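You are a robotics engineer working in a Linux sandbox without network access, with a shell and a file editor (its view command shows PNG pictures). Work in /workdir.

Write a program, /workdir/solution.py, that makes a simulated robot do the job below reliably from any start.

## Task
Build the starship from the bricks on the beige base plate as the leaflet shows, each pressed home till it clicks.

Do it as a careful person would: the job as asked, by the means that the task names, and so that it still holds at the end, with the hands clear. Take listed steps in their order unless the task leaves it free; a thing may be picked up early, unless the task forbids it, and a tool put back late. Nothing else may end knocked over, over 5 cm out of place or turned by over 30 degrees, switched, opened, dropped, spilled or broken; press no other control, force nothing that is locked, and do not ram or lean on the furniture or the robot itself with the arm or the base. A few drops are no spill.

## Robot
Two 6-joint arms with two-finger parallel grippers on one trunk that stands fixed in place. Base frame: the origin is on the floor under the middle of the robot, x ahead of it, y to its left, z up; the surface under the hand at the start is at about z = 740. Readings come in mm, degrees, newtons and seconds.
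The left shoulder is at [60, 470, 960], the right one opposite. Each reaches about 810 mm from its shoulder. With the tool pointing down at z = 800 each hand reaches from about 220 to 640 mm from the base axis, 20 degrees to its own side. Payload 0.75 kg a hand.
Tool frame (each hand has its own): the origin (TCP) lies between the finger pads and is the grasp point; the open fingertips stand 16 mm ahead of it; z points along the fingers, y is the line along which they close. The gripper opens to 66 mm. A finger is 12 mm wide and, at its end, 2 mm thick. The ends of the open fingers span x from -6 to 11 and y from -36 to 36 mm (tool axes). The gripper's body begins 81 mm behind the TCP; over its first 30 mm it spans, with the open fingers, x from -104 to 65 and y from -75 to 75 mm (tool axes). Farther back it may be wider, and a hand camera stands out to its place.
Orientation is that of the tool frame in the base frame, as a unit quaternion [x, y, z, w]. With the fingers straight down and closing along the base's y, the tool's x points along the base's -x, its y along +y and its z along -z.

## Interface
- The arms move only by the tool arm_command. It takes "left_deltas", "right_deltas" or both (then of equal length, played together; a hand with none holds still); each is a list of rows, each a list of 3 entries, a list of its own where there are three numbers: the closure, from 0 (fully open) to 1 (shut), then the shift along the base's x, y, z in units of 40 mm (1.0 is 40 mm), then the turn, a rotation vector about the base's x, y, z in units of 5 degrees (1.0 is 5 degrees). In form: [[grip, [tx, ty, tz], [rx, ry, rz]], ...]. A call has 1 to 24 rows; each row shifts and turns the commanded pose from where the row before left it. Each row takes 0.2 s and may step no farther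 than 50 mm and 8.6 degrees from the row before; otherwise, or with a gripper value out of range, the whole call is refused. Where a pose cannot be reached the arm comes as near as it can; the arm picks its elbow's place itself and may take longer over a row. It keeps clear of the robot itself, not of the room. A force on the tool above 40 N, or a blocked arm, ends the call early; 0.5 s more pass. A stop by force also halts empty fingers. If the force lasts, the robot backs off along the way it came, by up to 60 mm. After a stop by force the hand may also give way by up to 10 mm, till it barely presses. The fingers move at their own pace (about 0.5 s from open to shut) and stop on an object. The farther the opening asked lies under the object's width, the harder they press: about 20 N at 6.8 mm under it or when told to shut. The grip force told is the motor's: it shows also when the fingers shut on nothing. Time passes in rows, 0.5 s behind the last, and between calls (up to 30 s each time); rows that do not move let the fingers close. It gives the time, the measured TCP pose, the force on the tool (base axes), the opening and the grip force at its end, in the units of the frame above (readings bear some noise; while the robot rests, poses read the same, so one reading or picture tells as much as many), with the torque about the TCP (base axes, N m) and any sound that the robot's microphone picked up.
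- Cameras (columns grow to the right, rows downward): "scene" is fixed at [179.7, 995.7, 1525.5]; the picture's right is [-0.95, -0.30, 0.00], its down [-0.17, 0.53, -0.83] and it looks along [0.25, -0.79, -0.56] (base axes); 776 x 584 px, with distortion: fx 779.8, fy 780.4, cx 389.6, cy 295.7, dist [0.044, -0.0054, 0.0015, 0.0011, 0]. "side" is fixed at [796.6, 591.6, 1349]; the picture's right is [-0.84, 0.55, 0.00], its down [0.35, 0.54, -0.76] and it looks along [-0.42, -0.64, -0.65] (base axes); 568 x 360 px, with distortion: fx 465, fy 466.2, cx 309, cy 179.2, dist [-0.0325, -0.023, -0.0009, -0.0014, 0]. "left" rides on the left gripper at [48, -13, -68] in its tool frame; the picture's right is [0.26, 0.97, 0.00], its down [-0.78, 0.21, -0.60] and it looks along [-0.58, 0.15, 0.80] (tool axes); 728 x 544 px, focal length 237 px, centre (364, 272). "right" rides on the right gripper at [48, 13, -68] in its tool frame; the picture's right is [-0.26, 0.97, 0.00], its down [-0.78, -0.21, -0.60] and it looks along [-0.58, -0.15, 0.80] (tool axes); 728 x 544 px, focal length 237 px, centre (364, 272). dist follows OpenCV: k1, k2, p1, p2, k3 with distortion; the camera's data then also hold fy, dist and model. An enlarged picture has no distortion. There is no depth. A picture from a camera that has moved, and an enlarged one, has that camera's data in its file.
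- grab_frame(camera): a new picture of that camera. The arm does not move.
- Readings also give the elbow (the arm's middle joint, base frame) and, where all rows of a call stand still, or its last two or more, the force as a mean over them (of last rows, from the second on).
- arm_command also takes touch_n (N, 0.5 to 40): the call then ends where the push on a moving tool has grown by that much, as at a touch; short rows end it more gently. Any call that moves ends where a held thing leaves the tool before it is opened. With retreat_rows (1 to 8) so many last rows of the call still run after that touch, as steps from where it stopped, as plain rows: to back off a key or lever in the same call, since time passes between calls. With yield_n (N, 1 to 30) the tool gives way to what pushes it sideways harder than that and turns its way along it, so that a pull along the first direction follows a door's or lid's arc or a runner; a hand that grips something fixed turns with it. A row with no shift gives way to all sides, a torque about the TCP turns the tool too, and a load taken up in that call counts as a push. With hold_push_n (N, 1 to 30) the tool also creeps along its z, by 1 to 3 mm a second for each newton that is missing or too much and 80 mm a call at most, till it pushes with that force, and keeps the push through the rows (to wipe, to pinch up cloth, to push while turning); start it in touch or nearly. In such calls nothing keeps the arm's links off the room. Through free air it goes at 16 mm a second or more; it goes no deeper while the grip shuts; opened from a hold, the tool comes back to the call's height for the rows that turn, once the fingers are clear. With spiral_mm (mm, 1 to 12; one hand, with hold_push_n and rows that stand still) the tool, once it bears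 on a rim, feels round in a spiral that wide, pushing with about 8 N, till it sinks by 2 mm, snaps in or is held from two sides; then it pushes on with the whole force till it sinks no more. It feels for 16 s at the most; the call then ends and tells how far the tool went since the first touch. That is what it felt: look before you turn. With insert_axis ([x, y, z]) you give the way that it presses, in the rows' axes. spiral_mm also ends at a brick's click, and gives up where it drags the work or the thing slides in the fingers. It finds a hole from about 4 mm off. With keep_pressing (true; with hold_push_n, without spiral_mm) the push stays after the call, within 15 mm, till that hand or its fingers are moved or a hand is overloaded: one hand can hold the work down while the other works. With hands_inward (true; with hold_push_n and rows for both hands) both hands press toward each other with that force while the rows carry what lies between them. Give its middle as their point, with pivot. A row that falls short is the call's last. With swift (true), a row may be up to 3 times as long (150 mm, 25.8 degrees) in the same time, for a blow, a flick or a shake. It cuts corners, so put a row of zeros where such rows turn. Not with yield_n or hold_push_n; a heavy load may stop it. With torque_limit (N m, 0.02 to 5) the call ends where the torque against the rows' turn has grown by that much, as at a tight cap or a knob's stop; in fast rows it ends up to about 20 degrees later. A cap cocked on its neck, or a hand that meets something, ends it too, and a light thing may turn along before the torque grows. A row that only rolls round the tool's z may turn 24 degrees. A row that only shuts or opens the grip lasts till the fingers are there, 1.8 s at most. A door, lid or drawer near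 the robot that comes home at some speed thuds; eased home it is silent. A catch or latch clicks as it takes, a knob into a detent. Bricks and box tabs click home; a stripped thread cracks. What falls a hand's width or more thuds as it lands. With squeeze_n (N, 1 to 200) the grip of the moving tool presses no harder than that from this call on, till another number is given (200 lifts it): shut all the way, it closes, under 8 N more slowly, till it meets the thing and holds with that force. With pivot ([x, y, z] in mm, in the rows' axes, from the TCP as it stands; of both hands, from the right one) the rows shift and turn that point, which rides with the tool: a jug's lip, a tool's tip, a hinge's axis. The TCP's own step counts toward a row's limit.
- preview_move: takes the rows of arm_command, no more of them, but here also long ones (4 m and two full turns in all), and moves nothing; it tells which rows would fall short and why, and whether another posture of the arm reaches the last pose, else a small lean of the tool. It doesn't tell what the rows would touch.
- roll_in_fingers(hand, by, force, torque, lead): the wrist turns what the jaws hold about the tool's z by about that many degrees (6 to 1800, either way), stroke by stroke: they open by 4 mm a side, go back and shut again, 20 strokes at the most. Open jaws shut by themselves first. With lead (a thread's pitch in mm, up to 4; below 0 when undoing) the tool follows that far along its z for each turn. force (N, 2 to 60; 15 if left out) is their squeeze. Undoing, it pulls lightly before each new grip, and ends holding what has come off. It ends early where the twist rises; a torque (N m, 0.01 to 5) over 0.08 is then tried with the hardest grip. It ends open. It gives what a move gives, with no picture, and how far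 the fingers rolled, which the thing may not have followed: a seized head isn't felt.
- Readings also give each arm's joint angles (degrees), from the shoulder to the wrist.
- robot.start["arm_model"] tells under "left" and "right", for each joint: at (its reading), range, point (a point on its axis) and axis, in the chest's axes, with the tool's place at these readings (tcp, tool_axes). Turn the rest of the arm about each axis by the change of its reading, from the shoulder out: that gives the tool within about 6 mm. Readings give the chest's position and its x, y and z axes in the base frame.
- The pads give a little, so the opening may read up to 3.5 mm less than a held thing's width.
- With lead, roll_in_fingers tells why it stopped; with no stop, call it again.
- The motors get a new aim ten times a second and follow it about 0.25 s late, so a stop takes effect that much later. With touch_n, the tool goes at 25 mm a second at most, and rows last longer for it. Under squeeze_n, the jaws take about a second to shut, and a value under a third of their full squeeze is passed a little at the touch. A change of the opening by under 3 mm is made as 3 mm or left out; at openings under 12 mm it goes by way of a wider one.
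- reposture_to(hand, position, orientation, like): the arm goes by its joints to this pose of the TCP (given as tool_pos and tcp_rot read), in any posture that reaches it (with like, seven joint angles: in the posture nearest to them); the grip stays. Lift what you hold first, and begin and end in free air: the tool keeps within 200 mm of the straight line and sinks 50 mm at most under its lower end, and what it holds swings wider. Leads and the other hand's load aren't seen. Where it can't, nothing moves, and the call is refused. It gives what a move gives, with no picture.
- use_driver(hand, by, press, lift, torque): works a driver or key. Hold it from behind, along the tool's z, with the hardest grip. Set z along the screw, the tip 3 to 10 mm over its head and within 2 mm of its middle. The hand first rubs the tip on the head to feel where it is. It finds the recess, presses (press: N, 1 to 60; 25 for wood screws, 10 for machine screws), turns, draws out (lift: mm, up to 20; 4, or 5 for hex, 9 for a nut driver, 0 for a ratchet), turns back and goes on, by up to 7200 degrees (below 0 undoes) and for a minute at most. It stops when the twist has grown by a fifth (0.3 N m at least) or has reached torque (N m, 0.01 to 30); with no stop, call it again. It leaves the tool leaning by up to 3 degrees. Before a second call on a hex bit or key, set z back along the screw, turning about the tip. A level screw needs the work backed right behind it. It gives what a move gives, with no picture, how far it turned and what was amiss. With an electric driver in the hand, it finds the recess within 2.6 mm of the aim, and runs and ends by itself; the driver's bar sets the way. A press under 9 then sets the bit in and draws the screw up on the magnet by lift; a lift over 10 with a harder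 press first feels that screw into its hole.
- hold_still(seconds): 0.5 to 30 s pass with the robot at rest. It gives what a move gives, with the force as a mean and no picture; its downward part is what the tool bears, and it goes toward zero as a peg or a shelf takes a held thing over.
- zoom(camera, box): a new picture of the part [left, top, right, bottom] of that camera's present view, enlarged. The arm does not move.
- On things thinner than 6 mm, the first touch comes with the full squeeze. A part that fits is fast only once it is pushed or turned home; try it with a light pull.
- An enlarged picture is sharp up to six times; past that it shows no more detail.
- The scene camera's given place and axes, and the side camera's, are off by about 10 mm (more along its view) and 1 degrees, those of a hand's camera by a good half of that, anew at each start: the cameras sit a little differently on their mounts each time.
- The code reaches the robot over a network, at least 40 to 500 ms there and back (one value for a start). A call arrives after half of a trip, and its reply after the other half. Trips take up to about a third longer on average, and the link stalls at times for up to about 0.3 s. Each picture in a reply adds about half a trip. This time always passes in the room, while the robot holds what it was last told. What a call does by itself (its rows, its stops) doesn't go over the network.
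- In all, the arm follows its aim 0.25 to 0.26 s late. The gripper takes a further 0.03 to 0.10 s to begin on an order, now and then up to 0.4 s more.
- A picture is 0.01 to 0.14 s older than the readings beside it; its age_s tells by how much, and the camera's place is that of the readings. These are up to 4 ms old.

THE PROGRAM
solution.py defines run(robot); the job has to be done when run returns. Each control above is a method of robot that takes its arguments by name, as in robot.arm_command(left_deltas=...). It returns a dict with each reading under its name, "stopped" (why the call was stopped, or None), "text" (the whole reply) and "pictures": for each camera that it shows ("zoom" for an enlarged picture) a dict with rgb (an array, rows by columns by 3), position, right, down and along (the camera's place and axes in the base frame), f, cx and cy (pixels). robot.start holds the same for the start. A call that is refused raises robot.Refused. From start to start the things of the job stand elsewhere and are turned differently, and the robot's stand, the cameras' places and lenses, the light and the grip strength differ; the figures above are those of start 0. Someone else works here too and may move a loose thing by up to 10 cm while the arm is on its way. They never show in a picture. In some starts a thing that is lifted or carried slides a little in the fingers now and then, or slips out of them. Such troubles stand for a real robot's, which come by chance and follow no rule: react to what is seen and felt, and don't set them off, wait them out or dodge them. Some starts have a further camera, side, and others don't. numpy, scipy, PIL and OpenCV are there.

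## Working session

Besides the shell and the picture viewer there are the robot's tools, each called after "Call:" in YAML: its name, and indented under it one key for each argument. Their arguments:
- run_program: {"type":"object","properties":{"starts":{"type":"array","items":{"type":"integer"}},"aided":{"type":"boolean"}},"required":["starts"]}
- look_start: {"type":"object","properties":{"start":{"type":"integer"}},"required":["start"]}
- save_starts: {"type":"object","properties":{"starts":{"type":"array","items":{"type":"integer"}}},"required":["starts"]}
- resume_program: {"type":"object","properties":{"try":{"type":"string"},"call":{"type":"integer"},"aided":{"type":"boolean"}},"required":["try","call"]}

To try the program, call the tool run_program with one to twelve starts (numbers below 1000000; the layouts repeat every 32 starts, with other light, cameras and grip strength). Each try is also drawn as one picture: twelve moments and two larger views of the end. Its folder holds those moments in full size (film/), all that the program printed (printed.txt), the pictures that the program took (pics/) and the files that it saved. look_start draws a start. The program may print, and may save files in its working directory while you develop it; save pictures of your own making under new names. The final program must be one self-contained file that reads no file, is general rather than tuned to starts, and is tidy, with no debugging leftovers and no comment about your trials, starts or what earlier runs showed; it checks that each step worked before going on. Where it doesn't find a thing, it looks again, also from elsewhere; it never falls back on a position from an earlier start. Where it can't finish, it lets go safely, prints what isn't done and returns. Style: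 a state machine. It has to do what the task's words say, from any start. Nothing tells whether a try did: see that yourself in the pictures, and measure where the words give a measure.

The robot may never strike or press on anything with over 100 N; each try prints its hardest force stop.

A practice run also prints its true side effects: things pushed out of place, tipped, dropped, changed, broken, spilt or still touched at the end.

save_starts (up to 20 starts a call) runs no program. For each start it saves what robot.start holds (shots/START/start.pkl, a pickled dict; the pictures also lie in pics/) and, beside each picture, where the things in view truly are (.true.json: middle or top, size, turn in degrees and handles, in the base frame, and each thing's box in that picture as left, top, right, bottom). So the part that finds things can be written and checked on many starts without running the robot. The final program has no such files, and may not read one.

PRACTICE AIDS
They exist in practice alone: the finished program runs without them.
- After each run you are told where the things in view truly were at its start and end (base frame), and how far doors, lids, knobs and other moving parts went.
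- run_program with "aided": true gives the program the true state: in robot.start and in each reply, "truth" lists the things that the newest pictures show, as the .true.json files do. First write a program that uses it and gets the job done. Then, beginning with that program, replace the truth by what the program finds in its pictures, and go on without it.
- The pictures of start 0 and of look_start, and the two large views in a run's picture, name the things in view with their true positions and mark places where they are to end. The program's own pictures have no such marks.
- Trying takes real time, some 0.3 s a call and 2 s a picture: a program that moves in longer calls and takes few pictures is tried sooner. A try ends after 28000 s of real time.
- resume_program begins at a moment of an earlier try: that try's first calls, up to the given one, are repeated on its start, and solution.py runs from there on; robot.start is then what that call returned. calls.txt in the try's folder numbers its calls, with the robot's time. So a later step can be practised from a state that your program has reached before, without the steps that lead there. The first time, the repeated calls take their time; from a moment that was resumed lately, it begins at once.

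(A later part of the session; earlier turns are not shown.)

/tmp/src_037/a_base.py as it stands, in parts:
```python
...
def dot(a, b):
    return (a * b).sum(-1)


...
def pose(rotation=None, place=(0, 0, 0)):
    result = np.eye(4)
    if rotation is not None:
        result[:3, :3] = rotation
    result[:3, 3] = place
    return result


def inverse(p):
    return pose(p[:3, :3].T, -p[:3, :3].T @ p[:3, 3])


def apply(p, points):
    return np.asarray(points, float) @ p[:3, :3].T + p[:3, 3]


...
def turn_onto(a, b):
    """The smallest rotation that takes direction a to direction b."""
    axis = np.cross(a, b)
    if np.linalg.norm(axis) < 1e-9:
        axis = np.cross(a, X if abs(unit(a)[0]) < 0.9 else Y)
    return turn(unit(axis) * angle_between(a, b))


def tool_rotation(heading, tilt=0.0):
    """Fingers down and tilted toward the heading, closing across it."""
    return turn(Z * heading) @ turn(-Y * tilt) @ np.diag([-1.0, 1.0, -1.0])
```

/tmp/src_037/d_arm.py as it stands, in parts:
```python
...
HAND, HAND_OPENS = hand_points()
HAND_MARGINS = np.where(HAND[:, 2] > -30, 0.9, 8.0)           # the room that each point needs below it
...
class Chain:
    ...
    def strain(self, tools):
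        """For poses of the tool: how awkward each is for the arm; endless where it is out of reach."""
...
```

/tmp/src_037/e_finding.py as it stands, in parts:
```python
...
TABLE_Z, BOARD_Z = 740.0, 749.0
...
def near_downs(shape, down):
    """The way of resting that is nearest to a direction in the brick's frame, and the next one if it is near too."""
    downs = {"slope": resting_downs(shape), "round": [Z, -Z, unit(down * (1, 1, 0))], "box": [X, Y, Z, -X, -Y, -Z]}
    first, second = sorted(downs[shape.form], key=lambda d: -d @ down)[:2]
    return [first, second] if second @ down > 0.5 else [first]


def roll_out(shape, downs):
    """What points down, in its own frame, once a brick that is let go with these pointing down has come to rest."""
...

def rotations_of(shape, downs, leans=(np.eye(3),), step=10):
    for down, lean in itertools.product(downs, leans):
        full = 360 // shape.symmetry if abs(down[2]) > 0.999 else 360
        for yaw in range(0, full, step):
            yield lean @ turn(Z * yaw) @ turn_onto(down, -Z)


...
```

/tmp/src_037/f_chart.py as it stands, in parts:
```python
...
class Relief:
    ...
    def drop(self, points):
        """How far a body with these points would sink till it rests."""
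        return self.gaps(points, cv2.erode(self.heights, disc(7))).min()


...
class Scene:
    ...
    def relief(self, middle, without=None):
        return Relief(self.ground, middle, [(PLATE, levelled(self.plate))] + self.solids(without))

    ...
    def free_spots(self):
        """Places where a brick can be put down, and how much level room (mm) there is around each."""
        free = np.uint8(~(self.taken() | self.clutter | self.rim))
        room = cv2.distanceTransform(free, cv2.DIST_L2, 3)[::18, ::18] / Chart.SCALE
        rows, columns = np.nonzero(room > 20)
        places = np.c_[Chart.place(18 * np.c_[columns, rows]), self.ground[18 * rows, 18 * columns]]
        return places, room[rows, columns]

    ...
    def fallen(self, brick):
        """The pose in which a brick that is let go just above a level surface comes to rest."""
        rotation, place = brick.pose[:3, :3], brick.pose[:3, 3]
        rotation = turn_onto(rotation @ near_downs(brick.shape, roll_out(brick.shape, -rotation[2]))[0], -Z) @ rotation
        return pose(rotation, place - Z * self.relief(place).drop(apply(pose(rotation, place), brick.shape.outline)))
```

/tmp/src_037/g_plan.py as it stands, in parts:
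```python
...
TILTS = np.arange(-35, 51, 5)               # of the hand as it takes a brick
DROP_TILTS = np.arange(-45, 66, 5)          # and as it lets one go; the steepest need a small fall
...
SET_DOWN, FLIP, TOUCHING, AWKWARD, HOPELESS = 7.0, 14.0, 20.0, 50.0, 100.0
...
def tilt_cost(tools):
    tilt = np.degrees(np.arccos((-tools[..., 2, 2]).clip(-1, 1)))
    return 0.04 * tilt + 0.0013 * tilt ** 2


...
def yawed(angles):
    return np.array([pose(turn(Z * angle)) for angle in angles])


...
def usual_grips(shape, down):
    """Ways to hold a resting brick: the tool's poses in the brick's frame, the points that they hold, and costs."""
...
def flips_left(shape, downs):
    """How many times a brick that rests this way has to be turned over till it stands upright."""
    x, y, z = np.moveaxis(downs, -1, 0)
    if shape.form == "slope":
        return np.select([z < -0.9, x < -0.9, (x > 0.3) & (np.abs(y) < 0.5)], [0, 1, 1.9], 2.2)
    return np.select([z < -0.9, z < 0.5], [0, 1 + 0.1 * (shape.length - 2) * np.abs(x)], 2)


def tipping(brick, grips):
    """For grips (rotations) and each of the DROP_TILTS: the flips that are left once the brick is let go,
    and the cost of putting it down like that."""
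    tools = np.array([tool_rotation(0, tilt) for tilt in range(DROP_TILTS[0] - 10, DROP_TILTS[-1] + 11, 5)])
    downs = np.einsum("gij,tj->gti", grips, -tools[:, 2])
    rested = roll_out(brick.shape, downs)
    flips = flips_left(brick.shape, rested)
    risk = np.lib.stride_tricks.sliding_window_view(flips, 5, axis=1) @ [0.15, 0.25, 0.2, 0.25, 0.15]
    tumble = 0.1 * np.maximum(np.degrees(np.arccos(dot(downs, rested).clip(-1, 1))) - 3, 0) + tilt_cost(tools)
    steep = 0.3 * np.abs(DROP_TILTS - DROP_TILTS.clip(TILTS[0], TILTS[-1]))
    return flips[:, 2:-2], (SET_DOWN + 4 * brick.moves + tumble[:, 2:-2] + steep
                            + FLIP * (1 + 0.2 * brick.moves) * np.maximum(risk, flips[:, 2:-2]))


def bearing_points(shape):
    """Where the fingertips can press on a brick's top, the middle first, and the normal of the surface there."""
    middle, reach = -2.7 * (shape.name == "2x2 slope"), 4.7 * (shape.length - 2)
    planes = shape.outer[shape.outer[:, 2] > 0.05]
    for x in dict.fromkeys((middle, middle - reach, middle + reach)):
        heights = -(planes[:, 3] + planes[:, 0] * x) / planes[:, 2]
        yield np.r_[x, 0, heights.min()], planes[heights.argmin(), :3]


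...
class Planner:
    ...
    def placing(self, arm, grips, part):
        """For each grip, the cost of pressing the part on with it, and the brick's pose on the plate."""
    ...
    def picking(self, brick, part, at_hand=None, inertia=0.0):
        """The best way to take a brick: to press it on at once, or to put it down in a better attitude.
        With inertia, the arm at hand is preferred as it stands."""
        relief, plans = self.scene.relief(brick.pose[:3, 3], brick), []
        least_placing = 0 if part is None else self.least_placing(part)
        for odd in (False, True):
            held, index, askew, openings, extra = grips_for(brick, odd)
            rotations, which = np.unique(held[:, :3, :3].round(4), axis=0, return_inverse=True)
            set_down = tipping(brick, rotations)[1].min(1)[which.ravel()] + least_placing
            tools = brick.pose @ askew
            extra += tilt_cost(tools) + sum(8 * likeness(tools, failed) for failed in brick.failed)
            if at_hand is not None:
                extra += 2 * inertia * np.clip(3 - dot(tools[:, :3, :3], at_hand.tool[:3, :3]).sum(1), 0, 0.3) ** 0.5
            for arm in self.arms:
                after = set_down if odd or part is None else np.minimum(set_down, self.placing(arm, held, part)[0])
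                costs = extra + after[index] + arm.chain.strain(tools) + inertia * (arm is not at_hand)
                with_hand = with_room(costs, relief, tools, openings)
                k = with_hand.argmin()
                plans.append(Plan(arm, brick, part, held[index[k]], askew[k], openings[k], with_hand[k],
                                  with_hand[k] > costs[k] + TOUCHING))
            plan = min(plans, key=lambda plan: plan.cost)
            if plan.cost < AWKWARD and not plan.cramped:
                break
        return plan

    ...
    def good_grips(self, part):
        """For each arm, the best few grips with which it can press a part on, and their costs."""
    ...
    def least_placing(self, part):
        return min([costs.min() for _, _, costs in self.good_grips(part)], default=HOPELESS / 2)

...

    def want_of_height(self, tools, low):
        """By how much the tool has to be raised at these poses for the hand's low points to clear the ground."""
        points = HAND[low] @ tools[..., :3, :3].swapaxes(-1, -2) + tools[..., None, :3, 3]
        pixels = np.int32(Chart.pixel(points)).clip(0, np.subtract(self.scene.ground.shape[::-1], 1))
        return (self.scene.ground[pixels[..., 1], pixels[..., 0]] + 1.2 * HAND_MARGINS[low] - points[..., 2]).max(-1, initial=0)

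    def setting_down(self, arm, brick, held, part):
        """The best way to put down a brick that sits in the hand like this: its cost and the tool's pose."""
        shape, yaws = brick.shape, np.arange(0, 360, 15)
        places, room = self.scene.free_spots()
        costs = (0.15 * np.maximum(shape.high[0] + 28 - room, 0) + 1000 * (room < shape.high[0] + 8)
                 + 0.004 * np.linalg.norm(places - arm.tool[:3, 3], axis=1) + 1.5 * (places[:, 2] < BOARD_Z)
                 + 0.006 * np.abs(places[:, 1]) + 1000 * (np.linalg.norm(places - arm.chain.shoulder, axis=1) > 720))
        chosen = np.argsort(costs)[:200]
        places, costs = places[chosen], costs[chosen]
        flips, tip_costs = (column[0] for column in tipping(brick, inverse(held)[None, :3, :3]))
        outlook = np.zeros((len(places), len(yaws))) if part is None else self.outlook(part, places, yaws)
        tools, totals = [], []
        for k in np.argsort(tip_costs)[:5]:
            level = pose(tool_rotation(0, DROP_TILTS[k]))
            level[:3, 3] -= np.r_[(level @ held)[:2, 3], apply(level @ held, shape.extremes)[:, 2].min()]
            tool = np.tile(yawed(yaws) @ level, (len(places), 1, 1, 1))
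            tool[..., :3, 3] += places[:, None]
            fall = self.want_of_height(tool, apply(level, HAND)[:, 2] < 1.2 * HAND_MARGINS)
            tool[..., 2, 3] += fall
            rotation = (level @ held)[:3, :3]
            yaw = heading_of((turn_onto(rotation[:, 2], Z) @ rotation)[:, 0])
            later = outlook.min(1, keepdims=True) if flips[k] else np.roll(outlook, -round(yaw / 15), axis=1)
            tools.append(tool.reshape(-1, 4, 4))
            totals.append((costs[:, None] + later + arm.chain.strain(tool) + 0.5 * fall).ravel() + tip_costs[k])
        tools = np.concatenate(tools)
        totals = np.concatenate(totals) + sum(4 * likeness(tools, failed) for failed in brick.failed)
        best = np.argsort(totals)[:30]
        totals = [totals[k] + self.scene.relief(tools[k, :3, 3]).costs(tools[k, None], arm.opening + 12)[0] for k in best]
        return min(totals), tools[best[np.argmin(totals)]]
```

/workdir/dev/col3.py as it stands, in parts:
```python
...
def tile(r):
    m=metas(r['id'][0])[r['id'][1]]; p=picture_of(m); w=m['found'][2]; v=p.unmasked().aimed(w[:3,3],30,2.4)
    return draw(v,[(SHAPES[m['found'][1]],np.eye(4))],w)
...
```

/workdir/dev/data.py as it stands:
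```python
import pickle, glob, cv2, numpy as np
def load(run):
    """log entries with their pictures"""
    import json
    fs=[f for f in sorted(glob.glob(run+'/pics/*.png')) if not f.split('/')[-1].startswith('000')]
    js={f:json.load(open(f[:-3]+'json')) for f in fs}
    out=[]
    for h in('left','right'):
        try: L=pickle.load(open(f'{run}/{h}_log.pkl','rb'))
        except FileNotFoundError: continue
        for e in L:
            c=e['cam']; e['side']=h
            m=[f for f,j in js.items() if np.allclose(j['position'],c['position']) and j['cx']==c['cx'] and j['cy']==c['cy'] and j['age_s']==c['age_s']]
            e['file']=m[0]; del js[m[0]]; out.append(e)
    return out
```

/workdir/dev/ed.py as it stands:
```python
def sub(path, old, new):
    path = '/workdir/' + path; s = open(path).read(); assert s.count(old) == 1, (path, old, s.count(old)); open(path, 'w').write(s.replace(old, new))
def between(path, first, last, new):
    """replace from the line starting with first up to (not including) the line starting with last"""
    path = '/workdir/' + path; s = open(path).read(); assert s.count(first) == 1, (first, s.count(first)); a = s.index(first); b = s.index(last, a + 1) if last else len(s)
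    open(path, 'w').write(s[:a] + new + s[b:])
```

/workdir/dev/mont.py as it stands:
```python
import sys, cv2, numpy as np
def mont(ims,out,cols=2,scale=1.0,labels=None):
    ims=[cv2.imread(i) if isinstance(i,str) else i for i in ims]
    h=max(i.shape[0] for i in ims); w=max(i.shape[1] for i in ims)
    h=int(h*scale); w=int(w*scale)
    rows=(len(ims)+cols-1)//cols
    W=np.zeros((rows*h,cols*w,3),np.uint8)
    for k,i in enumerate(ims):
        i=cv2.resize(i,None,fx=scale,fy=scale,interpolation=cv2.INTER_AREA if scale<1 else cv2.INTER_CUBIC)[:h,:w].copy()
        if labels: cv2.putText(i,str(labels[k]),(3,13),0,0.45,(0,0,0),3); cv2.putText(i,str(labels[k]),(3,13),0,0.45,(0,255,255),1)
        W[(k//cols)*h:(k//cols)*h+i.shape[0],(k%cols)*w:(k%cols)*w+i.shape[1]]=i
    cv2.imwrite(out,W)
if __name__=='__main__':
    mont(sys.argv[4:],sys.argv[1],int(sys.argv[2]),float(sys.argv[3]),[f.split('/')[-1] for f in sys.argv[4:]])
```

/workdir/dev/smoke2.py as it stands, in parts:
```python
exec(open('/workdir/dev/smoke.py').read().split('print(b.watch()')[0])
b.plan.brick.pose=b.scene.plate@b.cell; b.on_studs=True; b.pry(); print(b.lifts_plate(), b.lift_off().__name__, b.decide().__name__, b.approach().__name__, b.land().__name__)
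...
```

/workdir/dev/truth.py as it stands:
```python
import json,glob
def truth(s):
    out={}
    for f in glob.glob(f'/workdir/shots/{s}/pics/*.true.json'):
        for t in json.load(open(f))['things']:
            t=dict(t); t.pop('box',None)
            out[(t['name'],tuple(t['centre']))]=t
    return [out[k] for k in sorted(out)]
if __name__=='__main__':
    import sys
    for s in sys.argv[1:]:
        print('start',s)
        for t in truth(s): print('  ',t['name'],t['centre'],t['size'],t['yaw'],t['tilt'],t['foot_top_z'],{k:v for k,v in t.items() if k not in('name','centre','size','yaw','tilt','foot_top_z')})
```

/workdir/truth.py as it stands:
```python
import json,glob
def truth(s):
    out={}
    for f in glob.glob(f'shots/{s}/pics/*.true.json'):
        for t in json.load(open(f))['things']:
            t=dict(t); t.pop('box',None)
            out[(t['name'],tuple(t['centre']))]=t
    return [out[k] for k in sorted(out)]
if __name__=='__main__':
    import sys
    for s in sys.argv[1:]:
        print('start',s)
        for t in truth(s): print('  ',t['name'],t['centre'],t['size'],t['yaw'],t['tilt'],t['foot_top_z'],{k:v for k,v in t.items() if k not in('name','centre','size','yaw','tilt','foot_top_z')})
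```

```bash
cd /workdir; cat dev/ed.py; grep -n "good_grips\|outlook\|least_placing\|setting_down\|fallen" dev/*.py src/*.py | grep -v "^dev/_" | cut -c1-170; cat dev/trace.py | head -150
```

```text
def sub(path, old, new):
    path = '/workdir/' + path; s = open(path).read(); assert s.count(old) == 1, (path, old, s.count(old)); open(path, 'w').write(s.replace(old, new))
def between(path, first, last, new):
    """replace from the line starting with first up to (not including) the line starting with last"""
    path = '/workdir/' + path; s = open(path).read(); assert s.count(first) == 1, (first, s.count(first)); a = s.index(first); b = s.index(last, a + 1) if last else len(s)
    open(path, 'w').write(s[:a] + new + s[b:])
dev/exp33.py:13:@wrap_(Planner, 'setting_down')
dev/flip2.py:14:    b=Brick(part.colour,s,pose(turn(Z*rng.uniform(0,360))@turn_onto(down,-Z),old.pose[:3,3]+Z*10)); b.pose=sc.fallen(b); sc.bricks.append(b)
dev/flip2.py:21:        c2,T=pl.setting_down(p.arm,b,held,part)
dev/flip2.py:23:        b.pose=T@held; fall=sc.relief(T[:3,3]).drop(apply(b.pose,s.extremes)); b.pose=sc.fallen(b); b.moves+=1; sc.bricks.append(b)
dev/flip3.py:10:    c,W=pl.setting_down(p.arm,b,held,part); print(T,'%.1f'%(c+1000*(T is not None)),W[:3,3],round(tilt_of(W)),round(heading_of(-W[:3,0])),'fall %.1f'%sc.r
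dev/p1.py:33:            pc=P.placing(a,plan.held[None],part)[0][0]; t=time.time(); sc,T=P.setting_down(a,b,inverse(plan.held),part); t2=time.time()-t
dev/trace.py:117:@wrap_(Planner, 'setting_down')
dev/trace.py:119:    r = inner(self, arm, *a); log('   setting_down %.1f' % r[0], r[1][:3, 3].round(), 'tilt %d heading %d' % (tilt_of(r[1]), heading_of(-r[1][:3, 0]))); 
src/f_chart.py:386:    def fallen(self, brick):
src/g_plan.py:269:        least_placing = 0 if part is None else self.least_placing(part)
src/g_plan.py:273:            set_down = tipping(brick, rotations)[1].min(1)[which.ravel()] + least_placing
src/g_plan.py:297:    def good_grips(self, part):
src/g_plan.py:308:    def least_placing(self, part):
src/g_plan.py:309:        return min([costs.min() for _, _, costs in self.good_grips(part)], default=HOPELESS / 2)
src/g_plan.py:311:    def outlook(self, part, places, yaws):
src/g_plan.py:314:        for arm, grips, costs in self.good_grips(part):
src/g_plan.py:326:    def setting_down(self, arm, brick, held, part):
src/g_plan.py:336:        outlook = np.zeros((len(places), len(yaws))) if part is None else self.outlook(part, places, yaws)
src/g_plan.py:347:            later = outlook.min(1, keepdims=True) if flips[k] else np.roll(outlook, -round(yaw / 15), axis=1)
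src/h_build.py:475:        if cost > SET_DOWN and cost >= self.planner.setting_down(arm, plan.brick, self.held, plan.part)[0]:
src/h_build.py:482:        target = self.planner.setting_down(arm, brick, self.held, self.plan.part)[1]
src/h_build.py:488:        brick.pose = self.scene.fallen(brick)


# ---- development only: logging ----
import pickle, time, traceback
np.set_printoptions(precision=1, suppress=True, linewidth=220)
LOG = open('log.txt', 'w'); PICS = []; T0 = time.time(); CALLS = [0]; TAG = ['']; B = [None]; STATS = Counter()
STOP_AFTER = 99; SNAPS = {}; RESUME = None
def log(*a):
    print('[%d]' % CALLS[0], *a, file=LOG); LOG.flush()
def wrap_(cls, name):
    def deco(f):
        inner = getattr(cls, name)
        def g(self, *a, **k): return f(inner, self, *a, **k)
        g.__name__ = name; setattr(cls, name, g)
    return deco
def bname(b): return '%s %s' % (b.colour, b.shape.name)
def tilt_of(T): return np.degrees(np.arctan2(-T[2, 0], -T[2, 2]))
def scene_state():
    b = B[0]; s = b.scene
    return dict(plate=s.plate, built=[LEAFLET.index(p) for p in s.built], bricks=[(k.colour, k.shape.name, k.pose) for k in s.bricks], held=b.held, cell=b.cell, loaded=b.arm.loaded,
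                brick=b.plan and (b.plan.brick.colour, b.plan.brick.shape.name, b.plan.brick.pose))
@wrap_(Arm, 'zoom')
def _(inner, self, box):
    p = inner(self, box)
    PICS.append(dict(n=CALLS[0], side=self.side, focal=p.focal, centre=p.centre, camera=p.camera, tool=self.tool, opening=self.opening,
                     joints=self.joints.copy(), offsets=self.offsets.copy(), mount=self.mount.copy(), tag=TAG[0], before=scene_state()))
    return p
@wrap_(Arm, 'note')
def _(inner, self, reply):
    if reply is not self.robot.start: CALLS[0] += 1
    inner(self, reply)
    if reply.get('heard'): log('     HEARD', reply['heard'])
    if reply.get('stopped'): log('     STOPPED', reply['stopped'][:110]); STATS['stop'] += 1
    extra = {k: v for k, v in reply.items() if not k.startswith(('left', 'right', 'chest', 'text', 'time', 'truth', 'pictures', 'arm_model', 'heard', 'stop')) and v}
    if extra: log('     reply', str(extra)[:300])
    for line in reply.get('text', '').split('\n'):
        key = ''.join(c for c in line[:40] if c.isalpha())
        if key not in SEEN or 'short' in line or 'reach' in line: SEEN.add(key); log('     text', line[:200])
SEEN = set()
@wrap_(Arm, 'travel')
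def _(inner, self, target, *a):
    r = inner(self, target, *a); m = self.miss(target, TIPS)
    if np.linalg.norm(m[:3]) > 6 or np.linalg.norm(m[3:]) > 3: log('     travel miss', m, 'joints', self.joints.round())
    return r
@wrap_(Arm, 'settle')
def _(inner, self, target, point, *a, **k):
    n = CALLS[0]; r = inner(self, target, point, *a, **k); log('   settle', r, CALLS[0] - n, self.miss(target, point)); return r
@wrap_(Arm, 'push')
def _(inner, self, force, *a, **k):
    r = inner(self, force, *a, **k); log('   push', force, 'F', self.reading('force')); return r
@wrap_(Arm, 'slide')
def _(inner, self, point, shift):
    j, P = self.joints, apply(self.tool, point); r = inner(self, point, shift); b = B[0]; C = (b.scene.plate @ b.cell)[:3, :3] * np.r_[b.corner, 1]
    log('      slide meant', (shift @ C)[:2], 'got', (apply(self.tool, point) - P) @ C, 'joints', np.int32(100 * (self.joints - j))); return r
MOVES = []
@wrap_(Arm, 'follow')
def _(inner, self, path, **kw):
    start, st = self.joints.copy(), self.slack.state.copy(); r = inner(self, path, **kw)
    MOVES.append(dict(n=CALLS[0], side=self.side, start=start, path=np.array(path), aim=self.aim.copy(), end=self.joints.copy(), kw=kw, ok=r, slack=st, tag=TAG[0], F=self.reading('force'), loaded=self.loaded)); return r
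@wrap_(Planner, 'low_corners')
def _(inner, self, arm, held, part, cell):
    r = inner(self, arm, held, part, cell); T = self.scene.plate @ cell @ inverse(held)
    log('   corners', [tuple(map(int, c)) for c in r], 'tilt %d heading %d bearing %d' % (tilt_of(T), heading_of(-T[:3, 0]), arm.chain.bearing(T[:3, 3])), 'J', arm.joints_for(T).round(), 'away', (self.scene.away_from_neighbour(part) @ cell[:3, :2]).round()); return r
@wrap_(Arm, 'calibrate_camera')
def _(inner, self):
    r = inner(self); log('   camera', r, difference(self.mount, self.told_mount)); return r
@wrap_(Scene, 'identify')
def _(inner, self, picture, spot, reach, known=None, leaning=()):
    t = time.process_time(); r = inner(self, picture, spot, reach, known, leaning); m = next(m for m in PICS[::-1] if m['camera'] is picture.camera and m['centre'][0] == picture.centre[0] and m['focal'] == picture.focal)
    m.update(spot=spot, reach=reach, found=r and (r.colour, r.shape.name, r.pose))
    log('   id', m['n'], spot.round(), 'none' if r is None else '%s %.2f %s down %s' % (bname(r), r.share, r.pose[:3, 3] - spot, -r.pose[2, :3]), '%.1fs' % (time.process_time() - t))
    return r
@wrap_(Builder, 'track')
def _(inner, self, picture, guess):
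    old = self.scene.plate; r = inner(self, picture, guess); f = rate_pose(picture, self.scene.parts(), self.scene.plate)
    C, K = (np.eye(4), (1, 1)) if self.corner is None else (self.cell, self.corner)
    d = difference(self.scene.plate @ C, old @ C); d[:3] = d[:3] @ ((old @ C)[:3, :3] * np.r_[K, 1])
    PICS[-1].update(plate=self.scene.plate); TRACK[0] = 'pl %.2f %.2f %s' % (f.share, f.outline, d[[0, 1, 2, 5]]) + (' LOST' * (not r))
    return r
TRACK = ['']
@wrap_(Builder, 'measure_hold')
def _(inner, self, guesses=(), blockers=()):
    old = self.held; r = inner(self, guesses, blockers); PICS[-1].update(fit=self.arm.tool @ self.held); d = difference(self.held, old)
    if guesses or not r or np.abs(d).max() > 0: log('   hold', r, '%.2f' % self.plan.brick.share, d, 'y %.2f' % self.held[1, 3], 'w', self.arm.opening, self.arm.reading('grip_force'))
    return r
@wrap_(Seat, '__init__')
def _(inner, s, place, where, eye):
    inner(s, place, where, eye); b = B[0]; PICS[-1].update(fit=where); o = s.offset(pivot_of(b.plan.brick.shape, b.corner)) * np.r_[b.corner, 1]
    log('   %-8s out [%.2f %.2f] h %.2f' % (TAG[0], *o), 'rot', turn_of(s.pose[:3, :3]), 'mid h %.2f mis %.2f' % (s.height, s.misfit(1.0)) if s.tilt < 6 else '', 'b %.2f' % b.plan.brick.share, TRACK[0], 'Fz', b.arm.reading('force')[2])
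@wrap_(Builder, 'pry')
def _(inner, self):
    log('   PRY'); inner(self); log('   pried F', self.arm.reading('force'), 'w', self.arm.opening)
@wrap_(Builder, 'lifts_plate')
def _(inner, self):
    z = self.arm.tool[2, 3]; r = inner(self); log('   TUG', r, TRACK[0], 'z %.1f' % (self.arm.tool[2, 3] - z)); STATS['tug'] += r; return r
@wrap_(Arm, 'swing')
def _(inner, self, target):
    if self.aim_guessed: log('     resync')
    return inner(self, target)
@wrap_(Arm, 'wiggle')
def _(inner, self, *a):
    r = inner(self, *a); log('   wiggle F', self.reading('force')); return r
@wrap_(Arm, 'move_fingers')
def _(inner, self, opening, **k):
    r = inner(self, opening, **k)
    if TAG[0] == 'grasp' and 'squeeze_n' in k: log('   close', k['squeeze_n'], self.opening, self.reading('grip_force'), 't=%.1f' % self.reply['time'], 'width %.1f' % np.ptp(B[0].plan.brick.shape.extremes @ B[0].plan.held[:3, 1]), 'axis', B[0].plan.held[:3, 1])
    elif k.get('squeeze_n', 200) < 200: log('   DRAG', self.opening, self.reading('grip_force'), difference(B[0].home, B[0].scene.plate))
    return r
@wrap_(Planner, 'tampings')
def _(inner, self, arm, part, cell, others):
    r = inner(self, arm, part, cell, others); k = B[0].tries['tamp']
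    if k < len(r): log('   tamping %d/%d' % (k + 1, len(r)), 'at', apply(inverse(cell) @ r[k][0], r[k][1]), 'tilt %d' % tilt_of(r[k][0]), 'turn', arm.miss(self.scene.plate @ r[k][0], r[k][1])[3:])
    return r
@wrap_(Builder, 'find_plate')
def _(inner, self):
    old = self.scene.plate; r = inner(self); log('   find_plate', r is not None, difference(self.scene.plate, old)); return r
@wrap_(Planner, 'setting_down')
def _(inner, self, arm, *a):
    r = inner(self, arm, *a); log('   setting_down %.1f' % r[0], r[1][:3, 3].round(), 'tilt %d heading %d' % (tilt_of(r[1]), heading_of(-r[1][:3, 0]))); return r
def traced(name):
    @wrap_(Builder, name)
    def _(inner, self):
        B[0] = self; TAG[0] = name; STATS[name] += 1; p = self.plan; info = ''; SNAPS.setdefault(CALLS[0], (name, freeze(self)))
        if name in ('inspect', 'grasp'):
            T = p.brick.pose @ p.askew
            info = '%s for %s at %s: %s cost %.1f%s tilt %d heading %d twist %d opening %d' % (bname(p.brick), p.part and p.part.step, p.brick.pose[:3, 3].round(), p.arm.side, p.cost, '!' * int(p.cramped), tilt_of(T), heading_of(-T[:3, 0]), np.linalg.norm(difference(p.held, p.askew)[3:]), p.opening)
            if name == 'grasp': info += ' corr %s' % self.correction
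        if name == 'approach': info = 'cost %.1f' % self.planner.placing(self.arm, inverse(self.held)[None], p.part)[0][0]
        if name == 'choose':
            info = 'built %d, loose %d' % (len(self.scene.built), len(self.scene.bricks))
            if self.home is not None: info += ' drift %s' % difference(self.scene.plate, self.home)[[0, 1, 5]]
            if len(self.scene.built) >= STOP_AFTER: return self.finish
        if name == 'survey': info = '%s %s' % (self.arms[0].offsets, self.arms[1].offsets)
        if name == 'accept': info = str(dict(self.sounds))
        if name not in ('hook', 'level', 'press', 'verify', 'weigh', 'decide'): log(name.upper(), 't=%d' % self.arm.reply['time'], info)
        try: r = inner(self)
        except Dropped: raise
        except Exception: log(traceback.format_exc()); print('EXC', name, traceback.format_exc()[-200:]); raise
        if name == 'lay_out':
            log('   home', difference(self.home, self.scene.plate), 'cost %.1f' % self.planner.plate_cost(self.home), 'missing', [bname(p) for p in LEAFLET if sum(same_kind(p, b) for b in self.scene.bricks) < sum(same_kind(p, q) for q in LEAFLET)])
            s = self.scene; pickle.dump((s.board, s.rim, s.clutter, s.ground, s.board_corners), open('scene.pkl', 'wb'))
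        return r
for name_ in 'calibrate_cameras calibrate_arms survey identify lay_out lost search choose inspect grasp missed weigh decide set_down dropped approach regrip land hook level press lift_off release verify tamp accept recover finish'.split(): traced(name_)
import builtins
def print(*a, **k):
    if str(a[0]).startswith('Not done'): STATS['not done'] += 1
    else: builtins.print(*a, **k)
def run(robot):
    if RESUME:
        name, data, big = pickle.loads(zlib.decompress(base64.b64decode(RESUME))); b = thaw(data, big, robot); CALLS[0] = RESUME_CALL
```

```bash
cd /workdir/dev; cat > /tmp/w/e1.py <<'EOF'
import sys; sys.path.insert(0,'/workdir/dev')
from ed import *
sub('src/e_finding.py','''def rotations_of(''','''def at_rest(shape, rotation):
    """The rotation in which a brick comes to rest that is let go like this just above a level surface."""
    return turn_onto(rotation @ near_downs(shape, roll_out(shape, -rotation[2]))[0], -Z) @ rotation


def rotations_of(''')
between('src/f_chart.py','''    def fallen(self, brick):''',None,'''    def fallen(self, brick):
        """The pose in which a brick that is let go comes to rest."""
        rotation, place = at_rest(brick.shape, brick.pose[:3, :3]), brick.pose[:3, 3]
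        return pose(rotation, place - Z * self.relief(place).drop(apply(pose(rotation, place), brick.shape.outline)))
''')
sub('src/g_plan.py','''def bearing_points(shape):''','''def best_few(grips, costs):
    """The grips that are among the best, and their costs; of those that are turned alike, only one."""
    order = np.argsort(costs)
    best = order[np.unique(grips[order, :3, :3].round(2), axis=0, return_index=True)[1]]
    best = best[costs[best] < min(costs.min() + 6, HOPELESS)]
    return grips[best], costs[best]


def turning_grips(brick, down):
    """The best few grips with which a brick that rests this way can be turned over, and their costs above the least."""
    grips, _, costs = usual_grips(brick.shape, tuple(down.round(6)))
    flips, tip_costs = tipping(brick, grips)
    costs = costs + np.where(flips < flips_left(brick.shape, down) - 0.5, tip_costs, HOPELESS).min(1)
    return best_few(grips, costs - costs.min())


def bearing_points(shape):''')
between('src/g_plan.py','''def tipping(brick, grips):''','''def best_few''','''def tipping(brick, grips):
    """For grips and each of the DROP_TILTS: the flips that are left once the brick is let go, and the cost of
    putting it down like that."""
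    rotations, which = np.unique(grips[:, :3, :3].round(4), axis=0, return_inverse=True)
    tools = np.array([tool_rotation(0, tilt) for tilt in range(DROP_TILTS[0] - 10, DROP_TILTS[-1] + 11, 5)])
    downs = np.einsum("gij,tj->gti", rotations, -tools[:, 2])
    rested = roll_out(brick.shape, downs)
    flips = flips_left(brick.shape, rested)
    risk = np.lib.stride_tricks.sliding_window_view(flips, 5, axis=1) @ [0.15, 0.25, 0.2, 0.25, 0.15]
    tumble = 0.1 * np.maximum(np.degrees(np.arccos(dot(downs, rested).clip(-1, 1))) - 3, 0) + tilt_cost(tools)
    steep = 0.3 * np.abs(DROP_TILTS - DROP_TILTS.clip(TILTS[0], TILTS[-1]))
    costs = (SET_DOWN + 4 * brick.moves + tumble[:, 2:-2] + steep
             + FLIP * (1 + 0.2 * brick.moves) * np.maximum(risk, flips[:, 2:-2]))
    return flips[which.ravel(), 2:-2], costs[which.ravel()]


''')
sub('src/g_plan.py','''        least_placing = 0 if part is None else self.least_placing(part)
''','''        least_placing = least_cost(self.good_grips(brick.shape, part))
''')
sub('src/g_plan.py','''            rotations, which = np.unique(held[:, :3, :3].round(4), axis=0, return_inverse=True)
            set_down = tipping(brick, rotations)[1].min(1)[which.ravel()] + least_placing
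''','''            set_down = tipping(brick, held)[1].min(1) + least_placing
''')
between('src/g_plan.py','''    def good_grips(self, part):''','''    def want_of_height''','''    def good_grips(self, shape, part):
        """For each arm, the best few grips on an upright brick, and the costs of pressing it on as the part."""
        grips, _, costs = usual_grips(shape, (0, 0, -1))
        return [best_few(grips, costs if part is None else self.placing(arm, grips, part)[0]) for arm in self.arms]

    def outlook(self, ways, rested, places):
        """The cost of taking a brick that rests in these poses about these places, in one of each arm's ways."""
        result = np.full((len(places), len(rested)), HOPELESS / 2)
        for arm, (grips, costs) in zip(self.arms, ways):
            tools = np.tile(rested[:, None] @ grips, (len(places), 1, 1, 1, 1))
            tools[..., :3, 3] += places[:, None, None]
            result = np.minimum(result, (costs + arm.chain.strain(tools) + tilt_cost(tools)).min(2, initial=np.inf))
        return result

''')
between('src/g_plan.py','''        shape, yaws = brick.shape, np.arange(0, 360, 15)''','''        tools = np.concatenate(tools)
        totals = np.concatenate(totals)''','''        shape, yaws = brick.shape, yawed(range(0, 360, 15))
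        places, room = self.scene.free_spots()
        costs = (0.15 * np.maximum(shape.high[0] + 28 - room, 0) + 1000 * (room < shape.high[0] + 8)
                 + 0.004 * np.linalg.norm(places - arm.tool[:3, 3], axis=1) + 1.5 * (places[:, 2] < BOARD_Z)
                 + 0.006 * np.abs(places[:, 1]) + 1000 * (np.linalg.norm(places - arm.chain.shoulder, axis=1) > 720))
        chosen = np.argsort(costs)[:200]
        places, costs = places[chosen], costs[chosen]
        flips, tip_costs = (column[0] for column in tipping(brick, inverse(held)[None]))
        upright, tools, totals = self.good_grips(shape, part), [], []
        for k in np.argsort(tip_costs)[:5]:
            level = pose(tool_rotation(0, DROP_TILTS[k]))
            level[:3, 3] -= np.r_[(level @ held)[:2, 3], apply(level @ held, shape.extremes)[:, 2].min()]
            tool = np.tile(yaws @ level, (len(places), 1, 1, 1))
            tool[..., :3, 3] += places[:, None]
            fall = self.want_of_height(tool, apply(level, HAND)[:, 2] < 1.2 * HAND_MARGINS)
            tool[..., 2, 3] += fall
            rotation = at_rest(shape, (level @ held)[:3, :3])
            rested = yaws @ pose(rotation, -Z * (shape.extremes @ rotation[2]).min())
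            later = (self.outlook([turning_grips(brick, -rotation[2])] * 2, rested, places) + least_cost(upright)
                     if flips[k] else self.outlook(upright, rested, places))
            tools.append(tool.reshape(-1, 4, 4))
            totals.append((costs[:, None] + later + arm.chain.strain(tool) + 0.5 * fall).ravel() + tip_costs[k])
''')
sub('src/g_plan.py','''def turning_grips(brick, down):''','''def least_cost(ways):
    return min(costs.min(initial=HOPELESS / 2) for _, costs in ways)


def turning_grips(brick, down):''')
EOF
python3 /tmp/w/e1.py; cat flip2.py; cat env.py | head -30
```

```text
from env import *
import types
start=pickle.load(open('/workdir/shots/6/start.pkl','rb'))
class R: start=start
arms=[Arm(R,s,Counter()) for s in ('left','right')]
run=sys.argv[1]; sc=Scene(); sc.board,sc.rim,sc.clutter,sc.ground,sc.board_corners=pickle.load(open(f'/workdir/runs/{run}/scene.pkl','rb'))
st=[m for m in pickle.load(open(f'/workdir/runs/{run}/pics.pkl','rb')) if m['tag']=='inspect'][0]['before']
sc.plate=st['plate']; others=[Brick(c,SHAPES[n],p) for c,n,p in st['bricks']]
pl=Planner(sc,arms); rng=np.random.default_rng(int(sys.argv[2]))
def tilt_of(T): return np.degrees(np.arctan2(-T[2, 0], -T[2, 2]))
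for trial in range(14):
    part=LEAFLET[rng.integers(19)] if trial%2 else LEAFLET[[2,5,11][trial%3]]; s=part.shape; downs=resting_downs(s); down=downs[rng.integers(1,len(downs))] if trial%2 else downs[-1]
    old=others[rng.integers(len(others))]; sc.bricks=[o for o in others if o is not old]; sc.built=[p for p in LEAFLET if p.step<part.step]
    b=Brick(part.colour,s,pose(turn(Z*rng.uniform(0,360))@turn_onto(down,-Z),old.pose[:3,3]+Z*10)); b.pose=sc.fallen(b); sc.bricks.append(b)
    line='%s %s at %s:'%(s.name,down.round(1),b.pose[:2,3].round()); t=time.time()
    for k in range(6):
        p=pl.picking(b,part)
        if p.cost==np.inf: line+=' INF'; break
        line+=' | %s%.0f%s T%d'%(p.arm.side[0],p.cost,'!'*int(p.cramped),tilt_of(b.pose@p.askew))
        sc.bricks.remove(b); held=inverse(p.held); c=pl.placing(p.arm,p.held[None],part)[0][0]; p.arm.opening=15
        c2,T=pl.setting_down(p.arm,b,held,part)
        if not(c>SET_DOWN and c>c2): line+=' place %.0f'%c; break
        b.pose=T@held; fall=sc.relief(T[:3,3]).drop(apply(b.pose,s.extremes)); b.pose=sc.fallen(b); b.moves+=1; sc.bricks.append(b)
        line+=' >%.0f T%d h%.0f %s'%(c2,tilt_of(T),fall,(-b.pose[2,:3]).round(1))
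    print(line,'%.1fs'%(time.time()-t))
import glob, pickle, json, time, sys, os
for _f in sorted(glob.glob('/workdir/src/*.py')): exec(compile(open(_f).read(),_f,'exec'))
from data import load
from mont import mont
from truth import truth
np.set_printoptions(precision=2,suppress=True,linewidth=170)
def campose(c):
    return pose(Rotation.from_matrix(np.array([c['right'],c['down'],c['along']]).T).as_matrix(),c['position'])
def pic_of(e):
    c=e['cam']; return Picture(cv2.imread(e['file'])[...,::-1].copy(),c['f'],(c['cx']-0.5,c['cy']-0.5),campose(c))
def reading(e):
    h=e['side']; return pose(Rotation.from_quat(e['last'][h+'_tcp_rot']).as_matrix(),e['last'][h+'_tool_pos'])
def draw(pic,parts,where,im=None,col=(255,0,255),blockers=(),gain=1):
    if im is None: im=np.clip(np.float32(pic.rgb[...,::-1])*gain,0,255).astype(np.uint8).copy()
    P=visible_edges(pic,parts,where,blockers)[0]
    for u in pic.project(apply(where,P)):
        x,y=np.round(u).astype(int)
        if 0<=x<im.shape[1] and 0<=y<im.shape[0]: im[y,x]=col; im[y,min(x+1,im.shape[1]-1)]=col
    return im
def run_pics(folder):
    metas=pickle.load(open(folder+'/pics.pkl','rb')); files=sorted(glob.glob(folder+'/pics/*_zoom.png'),key=lambda f:int(os.path.basename(f).split('_')[0]))
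    for m,f in zip(metas,files): m['file']=f
    return metas
def picture_of(m):
    p=Picture(brightened(cv2.imread(m['file'])[...,::-1]),m['focal'],m['centre'],m['camera'])
    return p.without([apply(m["tool"],finger_corners(m["opening"],k,65.0)) for k in (-1,1)],0.5)
    for side in (-1,1):
        c=p.project(apply(m['tool'],finger_corners(m['opening'],side,45.0))); o=cv2.convexHull(np.int32(c.clip(-9999,9999)))
        cv2.fillConvexPoly(p.free,o,0); cv2.polylines(p.free,[o],True,0,int(p.focal/60)+1)
    return p
```

```bash
cd /workdir/dev; sed -i "s#glob.glob('/workdir/src/\*.py')#glob.glob(os.environ.get('SRC','/workdir/src')+'/*.py')#" env.py; sed -i 's/range(14)/range(int(sys.argv[3]) if len(sys.argv)>3 else 14)/' flip2.py
(SRC=/tmp/src_037 OMP_NUM_THREADS=1 python3 flip2.py 037_start39 1 24 > /tmp/w/old.txt &) ; OMP_NUM_THREADS=1 python3 flip2.py 037_start39 1 24 > /tmp/w/new.txt; sleep 5; paste -d'\n' /tmp/w/old.txt /tmp/w/new.txt | sed 's/  */ /g' | cut -c1-230; for f in old new; do grep -o '>' /tmp/w/$f.txt | wc -l; done
```

```text
2x3 slope [0.4 0. 0.9] at [627. 18.]: | l142! T45 >47 T20 h0 [ 0.4 -0. 0.9] | l49 T5 >53 T5 h0 [0.4 0. 0.9] | r53 T-34 >54 T59 h9 [ 0. 0. -1.] | r8 T14 place 6 2.6s
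2x3 slope [0.4 0. 0.9] at [627. 18.]: | l142! T45 >49 T20 h0 [ 0.4 -0. 0.9] | l38 T-34 >51 T59 h9 [ 0. -0. -1.] | r10 T19 place 6 2.2s
2x3 [0. 0. 1.] at [350. -81.]: | r35 T-34 >37 T50 h0 [ 1. -0. 0.] | r21 T-20 >23 T20 h0 [-0. 0. -1.] | r4 T10 place 3 2.2s
2x3 [0. 0. 1.] at [350. -81.]: | r35 T-34 >40 T50 h0 [ 1. -0. 0.] | r21 T-20 >23 T20 h0 [-0. 0. -1.] | r4 T10 place 3 3.6s
2x2 slope [0.6 0. 0.8] at [ 521. -234.]: | r30 T-35 >38 T55 h5 [ 0. 0. -1.] | r7 T14 place 5 1.2s
2x2 slope [0.6 0. 0.8] at [ 521. -234.]: | r30 T-35 >38 T55 h5 [ 0. 0. -1.] | r7 T14 place 5 1.5s
2x2 slope [-0. -1. -0.] at [429. 347.]: | l23 T-4 >24 T45 h1 [-0. 0. -1.] | r2 T5 place 2 1.2s
2x2 slope [-0. -1. -0.] at [429. 347.]: | l23 T-4 >24 T45 h1 [-0. 0. -1.] | r2 T5 place 2 1.5s
2x2 slope [0.6 0. 0.8] at [487. 115.]: | l36 T4 >39 T5 h0 [ 0.6 -0. 0.8] | r31 T-35 >38 T55 h5 [ 0. 0. -1.] | r3 T0 place 2 1.7s
2x2 slope [0.6 0. 0.8] at [487. 115.]: | l36 T4 >43 T0 h0 [0.6 0. 0.8] | l30 T-35 >40 T55 h5 [ 0. 0. -1.] | r3 T0 place 2 2.1s
2x2 [0. 1. 0.] at [296. 96.]: | l16 T-24 >18 T29 h0 [-0. -0. -1.] | r2 T4 place 2 1.7s
2x2 [0. 1. 0.] at [296. 96.]: | l16 T-24 >18 T29 h0 [-0. -0. -1.] | r2 T4 place 2 2.9s
2x3 slope [0.4 0. 0.9] at [429. 347.]: | l37 T-34 >46 T59 h9 [ 0. -0. -1.] | r10 T19 place 6 1.1s
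2x3 slope [0.4 0. 0.9] at [429. 347.]: | l37 T-34 >46 T59 h9 [ 0. -0. -1.] | r10 T19 place 6 1.2s
2x2 slope [0. 1. 0.] at [ 513. -431.]: | r29 T14 >26 T-35 h2 [-0. 0. -1.] | r9 T20 place 8 1.1s
2x2 slope [0. 1. 0.] at [ 513. -431.]: | r29 T14 >26 T-35 h2 [-0. 0. -1.] | r9 T20 place 8 1.3s
2x2 slope [0.6 0. 0.8] at [371. 42.]: | l39 T0 >41 T0 h-0 [ 0.6 -0. 0.8] | l38 T-35 >42 T55 h5 [-0. 0. -1.] | r8 T20 place 5 1.9s
2x2 slope [0.6 0. 0.8] at [371. 42.]: | l39 T0 >47 T0 h-0 [ 0.6 -0. 0.8] | l34 T-35 >42 T55 h5 [-0. 0. -1.] | r8 T20 place 5 2.3s
2x3 slope [0.4 0. 0.9] at [ 458. -286.]: | r34 T-34 >45 T59 h9 [ 0. 0. -1.] | r8 T14 place 6 1.0s
2x3 slope [0.4 0. 0.9] at [ 458. -286.]: | r34 T-34 >45 T59 h9 [ 0. 0. -1.] | r8 T14 place 6 1.1s
2x2 slope [0.6 0. 0.8] at [ 346. -136.]: | r26 T-35 >33 T55 h5 [ 0. 0. -1.] | r3 T0 place 2 1.1s
2x2 slope [0.6 0. 0.8] at [ 346. -136.]: | r26 T-35 >33 T55 h5 [ 0. 0. -1.] | r3 T0 place 2 1.4s
2x4 [0. 1. 0.] at [353. 78.]: | l18 T25 >20 T-35 h0 [-0. 0. -1.] | r2 T5 place 2 1.5s
2x4 [0. 1. 0.] at [353. 78.]: | l18 T25 >20 T-35 h0 [-0. 0. -1.] | r2 T5 place 2 2.2s
2x3 slope [0.4 0. 0.9] at [296. 96.]: | l35 T-34 >46 T59 h9 [ 0. -0. -1.] | r10 T19 place 6 1.1s
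2x3 slope [0.4 0. 0.9] at [296. 96.]: | l35 T-34 >46 T59 h9 [ 0. -0. -1.] | r10 T19 place 6 1.2s
2x3 slope [-0. -1. -0.] at [418. 157.]: | l22 T-19 >20 T29 h0 [-0. -0. -1.] | r2 T5 place 1 1.5s
2x3 slope [-0. -1. -0.] at [418. 157.]: | l22 T-19 >20 T29 h0 [-0. -0. -1.] | r2 T5 place 1 1.9s
2x2 slope [0.6 0. 0.8] at [485. 183.]: | l39 T0 >44 T5 h0 [ 0.6 -0. 0.8] | r34 T-35 >43 T55 h5 [ 0. 0. -1.] | r7 T14 place 5 1.7s
2x2 slope [0.6 0. 0.8] at [485. 183.]: | l39 T0 >47 T0 h-0 [ 0.6 -0. 0.8] | l34 T-35 >45 T55 h5 [ 0. 0. -1.] | r7 T14 place 5 2.0s
2x4 [0. 1. 0.] at [353. 78.]: | l19 T19 >22 T-35 h0 [-0. -0. -1.] | r1 T0 place 0 1.2s
2x4 [0. 1. 0.] at [353. 78.]: | l19 T19 >22 T-35 h0 [-0. -0. -1.] | r1 T0 place 0 1.8s
2x2 slope [0.6 0. 0.8] at [627. 18.]: | l155! T45 >42 T20 h0 [0.6 0. 0.8] | r34 T-35 >38 T55 h5 [ 0. 0. -1.] | r3 T0 place 2 1.8s
2x2 slope [0.6 0. 0.8] at [627. 18.]: | l155! T45 >47 T14 h0 [0.6 0. 0.8] | l30 T-35 >40 T55 h5 [ 0. 0. -1.] | r3 T0 place 2 2.2s
2x2 slope [-0. -1. -0.] at [453. 116.]: | l26 T-14 >24 T35 h0 [ 0. -0. -1.] | r6 T14 place 5 1.2s
2x2 slope [-0. -1. -0.] at [453. 116.]: | l26 T-14 >24 T35 h0 [ 0. -0. -1.] | r6 T14 place 5 1.4s
2x3 slope [0.4 0. 0.9] at [627. 18.]: | l154! T45 >45 T-45 h1 [-0. -0. -1.] | r9 T25 place 6 1.1s
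2x3 slope [0.4 0. 0.9] at [627. 18.]: | l154! T45 >45 T-45 h1 [-0. -0. -1.] | r9 T25 place 6 1.3s
2x4 [1. 0. 0.] at [627. 18.]: | l53 T50 >31 T-25 h0 [ 0. -1. -0.] | l24 T20 >27 T-35 h0 [-0. -0. -1.] | r2 T4 place 2 2.1s
2x4 [1. 0. 0.] at [627. 18.]: | l53 T50 >32 T-25 h0 [ 0. -1. -0.] | l21 T-29 >23 T29 h0 [-0. -0. -1.] | r2 T5 place 2 3.0s
2x2 slope [0.6 0. 0.8] at [627. 18.]: | l146! T44 >46 T25 h0 [0.6 0. 0.8] | r43 T-35 >45 T55 h9 [ 0. 0. -1.] | r7 T14 place 5 1.8s
2x2 slope [0.6 0. 0.8] at [627. 18.]: | l146! T44 >50 T14 h0 [0.6 0. 0.8] | l34 T-35 >45 T55 h5 [ 0. 0. -1.] | r7 T14 place 5 2.2s
round [0. 0. 1.] at [453. 116.]: | l32 T-29 >34 T40 h0 [0.7 0.7 0. ] | r21 T-25 >22 T25 h-0 [-0. -0. -1.] | r3 T0 place 3 3.4s
round [0. 0. 1.] at [453. 116.]: | l32 T-29 >37 T40 h0 [0.7 0.7 0. ] | r21 T30 >21 T-20 h0 [ 0. 0. -1.] | r3 T0 place 3 6.0s
2x2 slope [0.6 0. 0.8] at [ 583. -401.]: | r35 T0 >37 T0 h-0 [ 0.6 -0. 0.8] | r37 T-35 >40 T55 h9 [ 0. 0. -1.] | r3 T0 place 2 1.6s
2x2 slope [0.6 0. 0.8] at [ 583. -401.]: | r35 T0 >44 T0 h-0 [ 0.6 -0. 0.8] | r30 T-35 >38 T55 h5 [ 0. 0. -1.] | r3 T0 place 2 2.3s
2x2 slope [-1. -0. -0.] at [353. 78.]: | l18 T19 >21 T-29 h0 [ 0. 0. -1.] | r5 T9 place 4 1.3s
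2x2 slope [-1. -0. -0.] at [353. 78.]: | l18 T19 >21 T-29 h0 [ 0. 0. -1.] | r5 T9 place 4 1.7s
35
34
```

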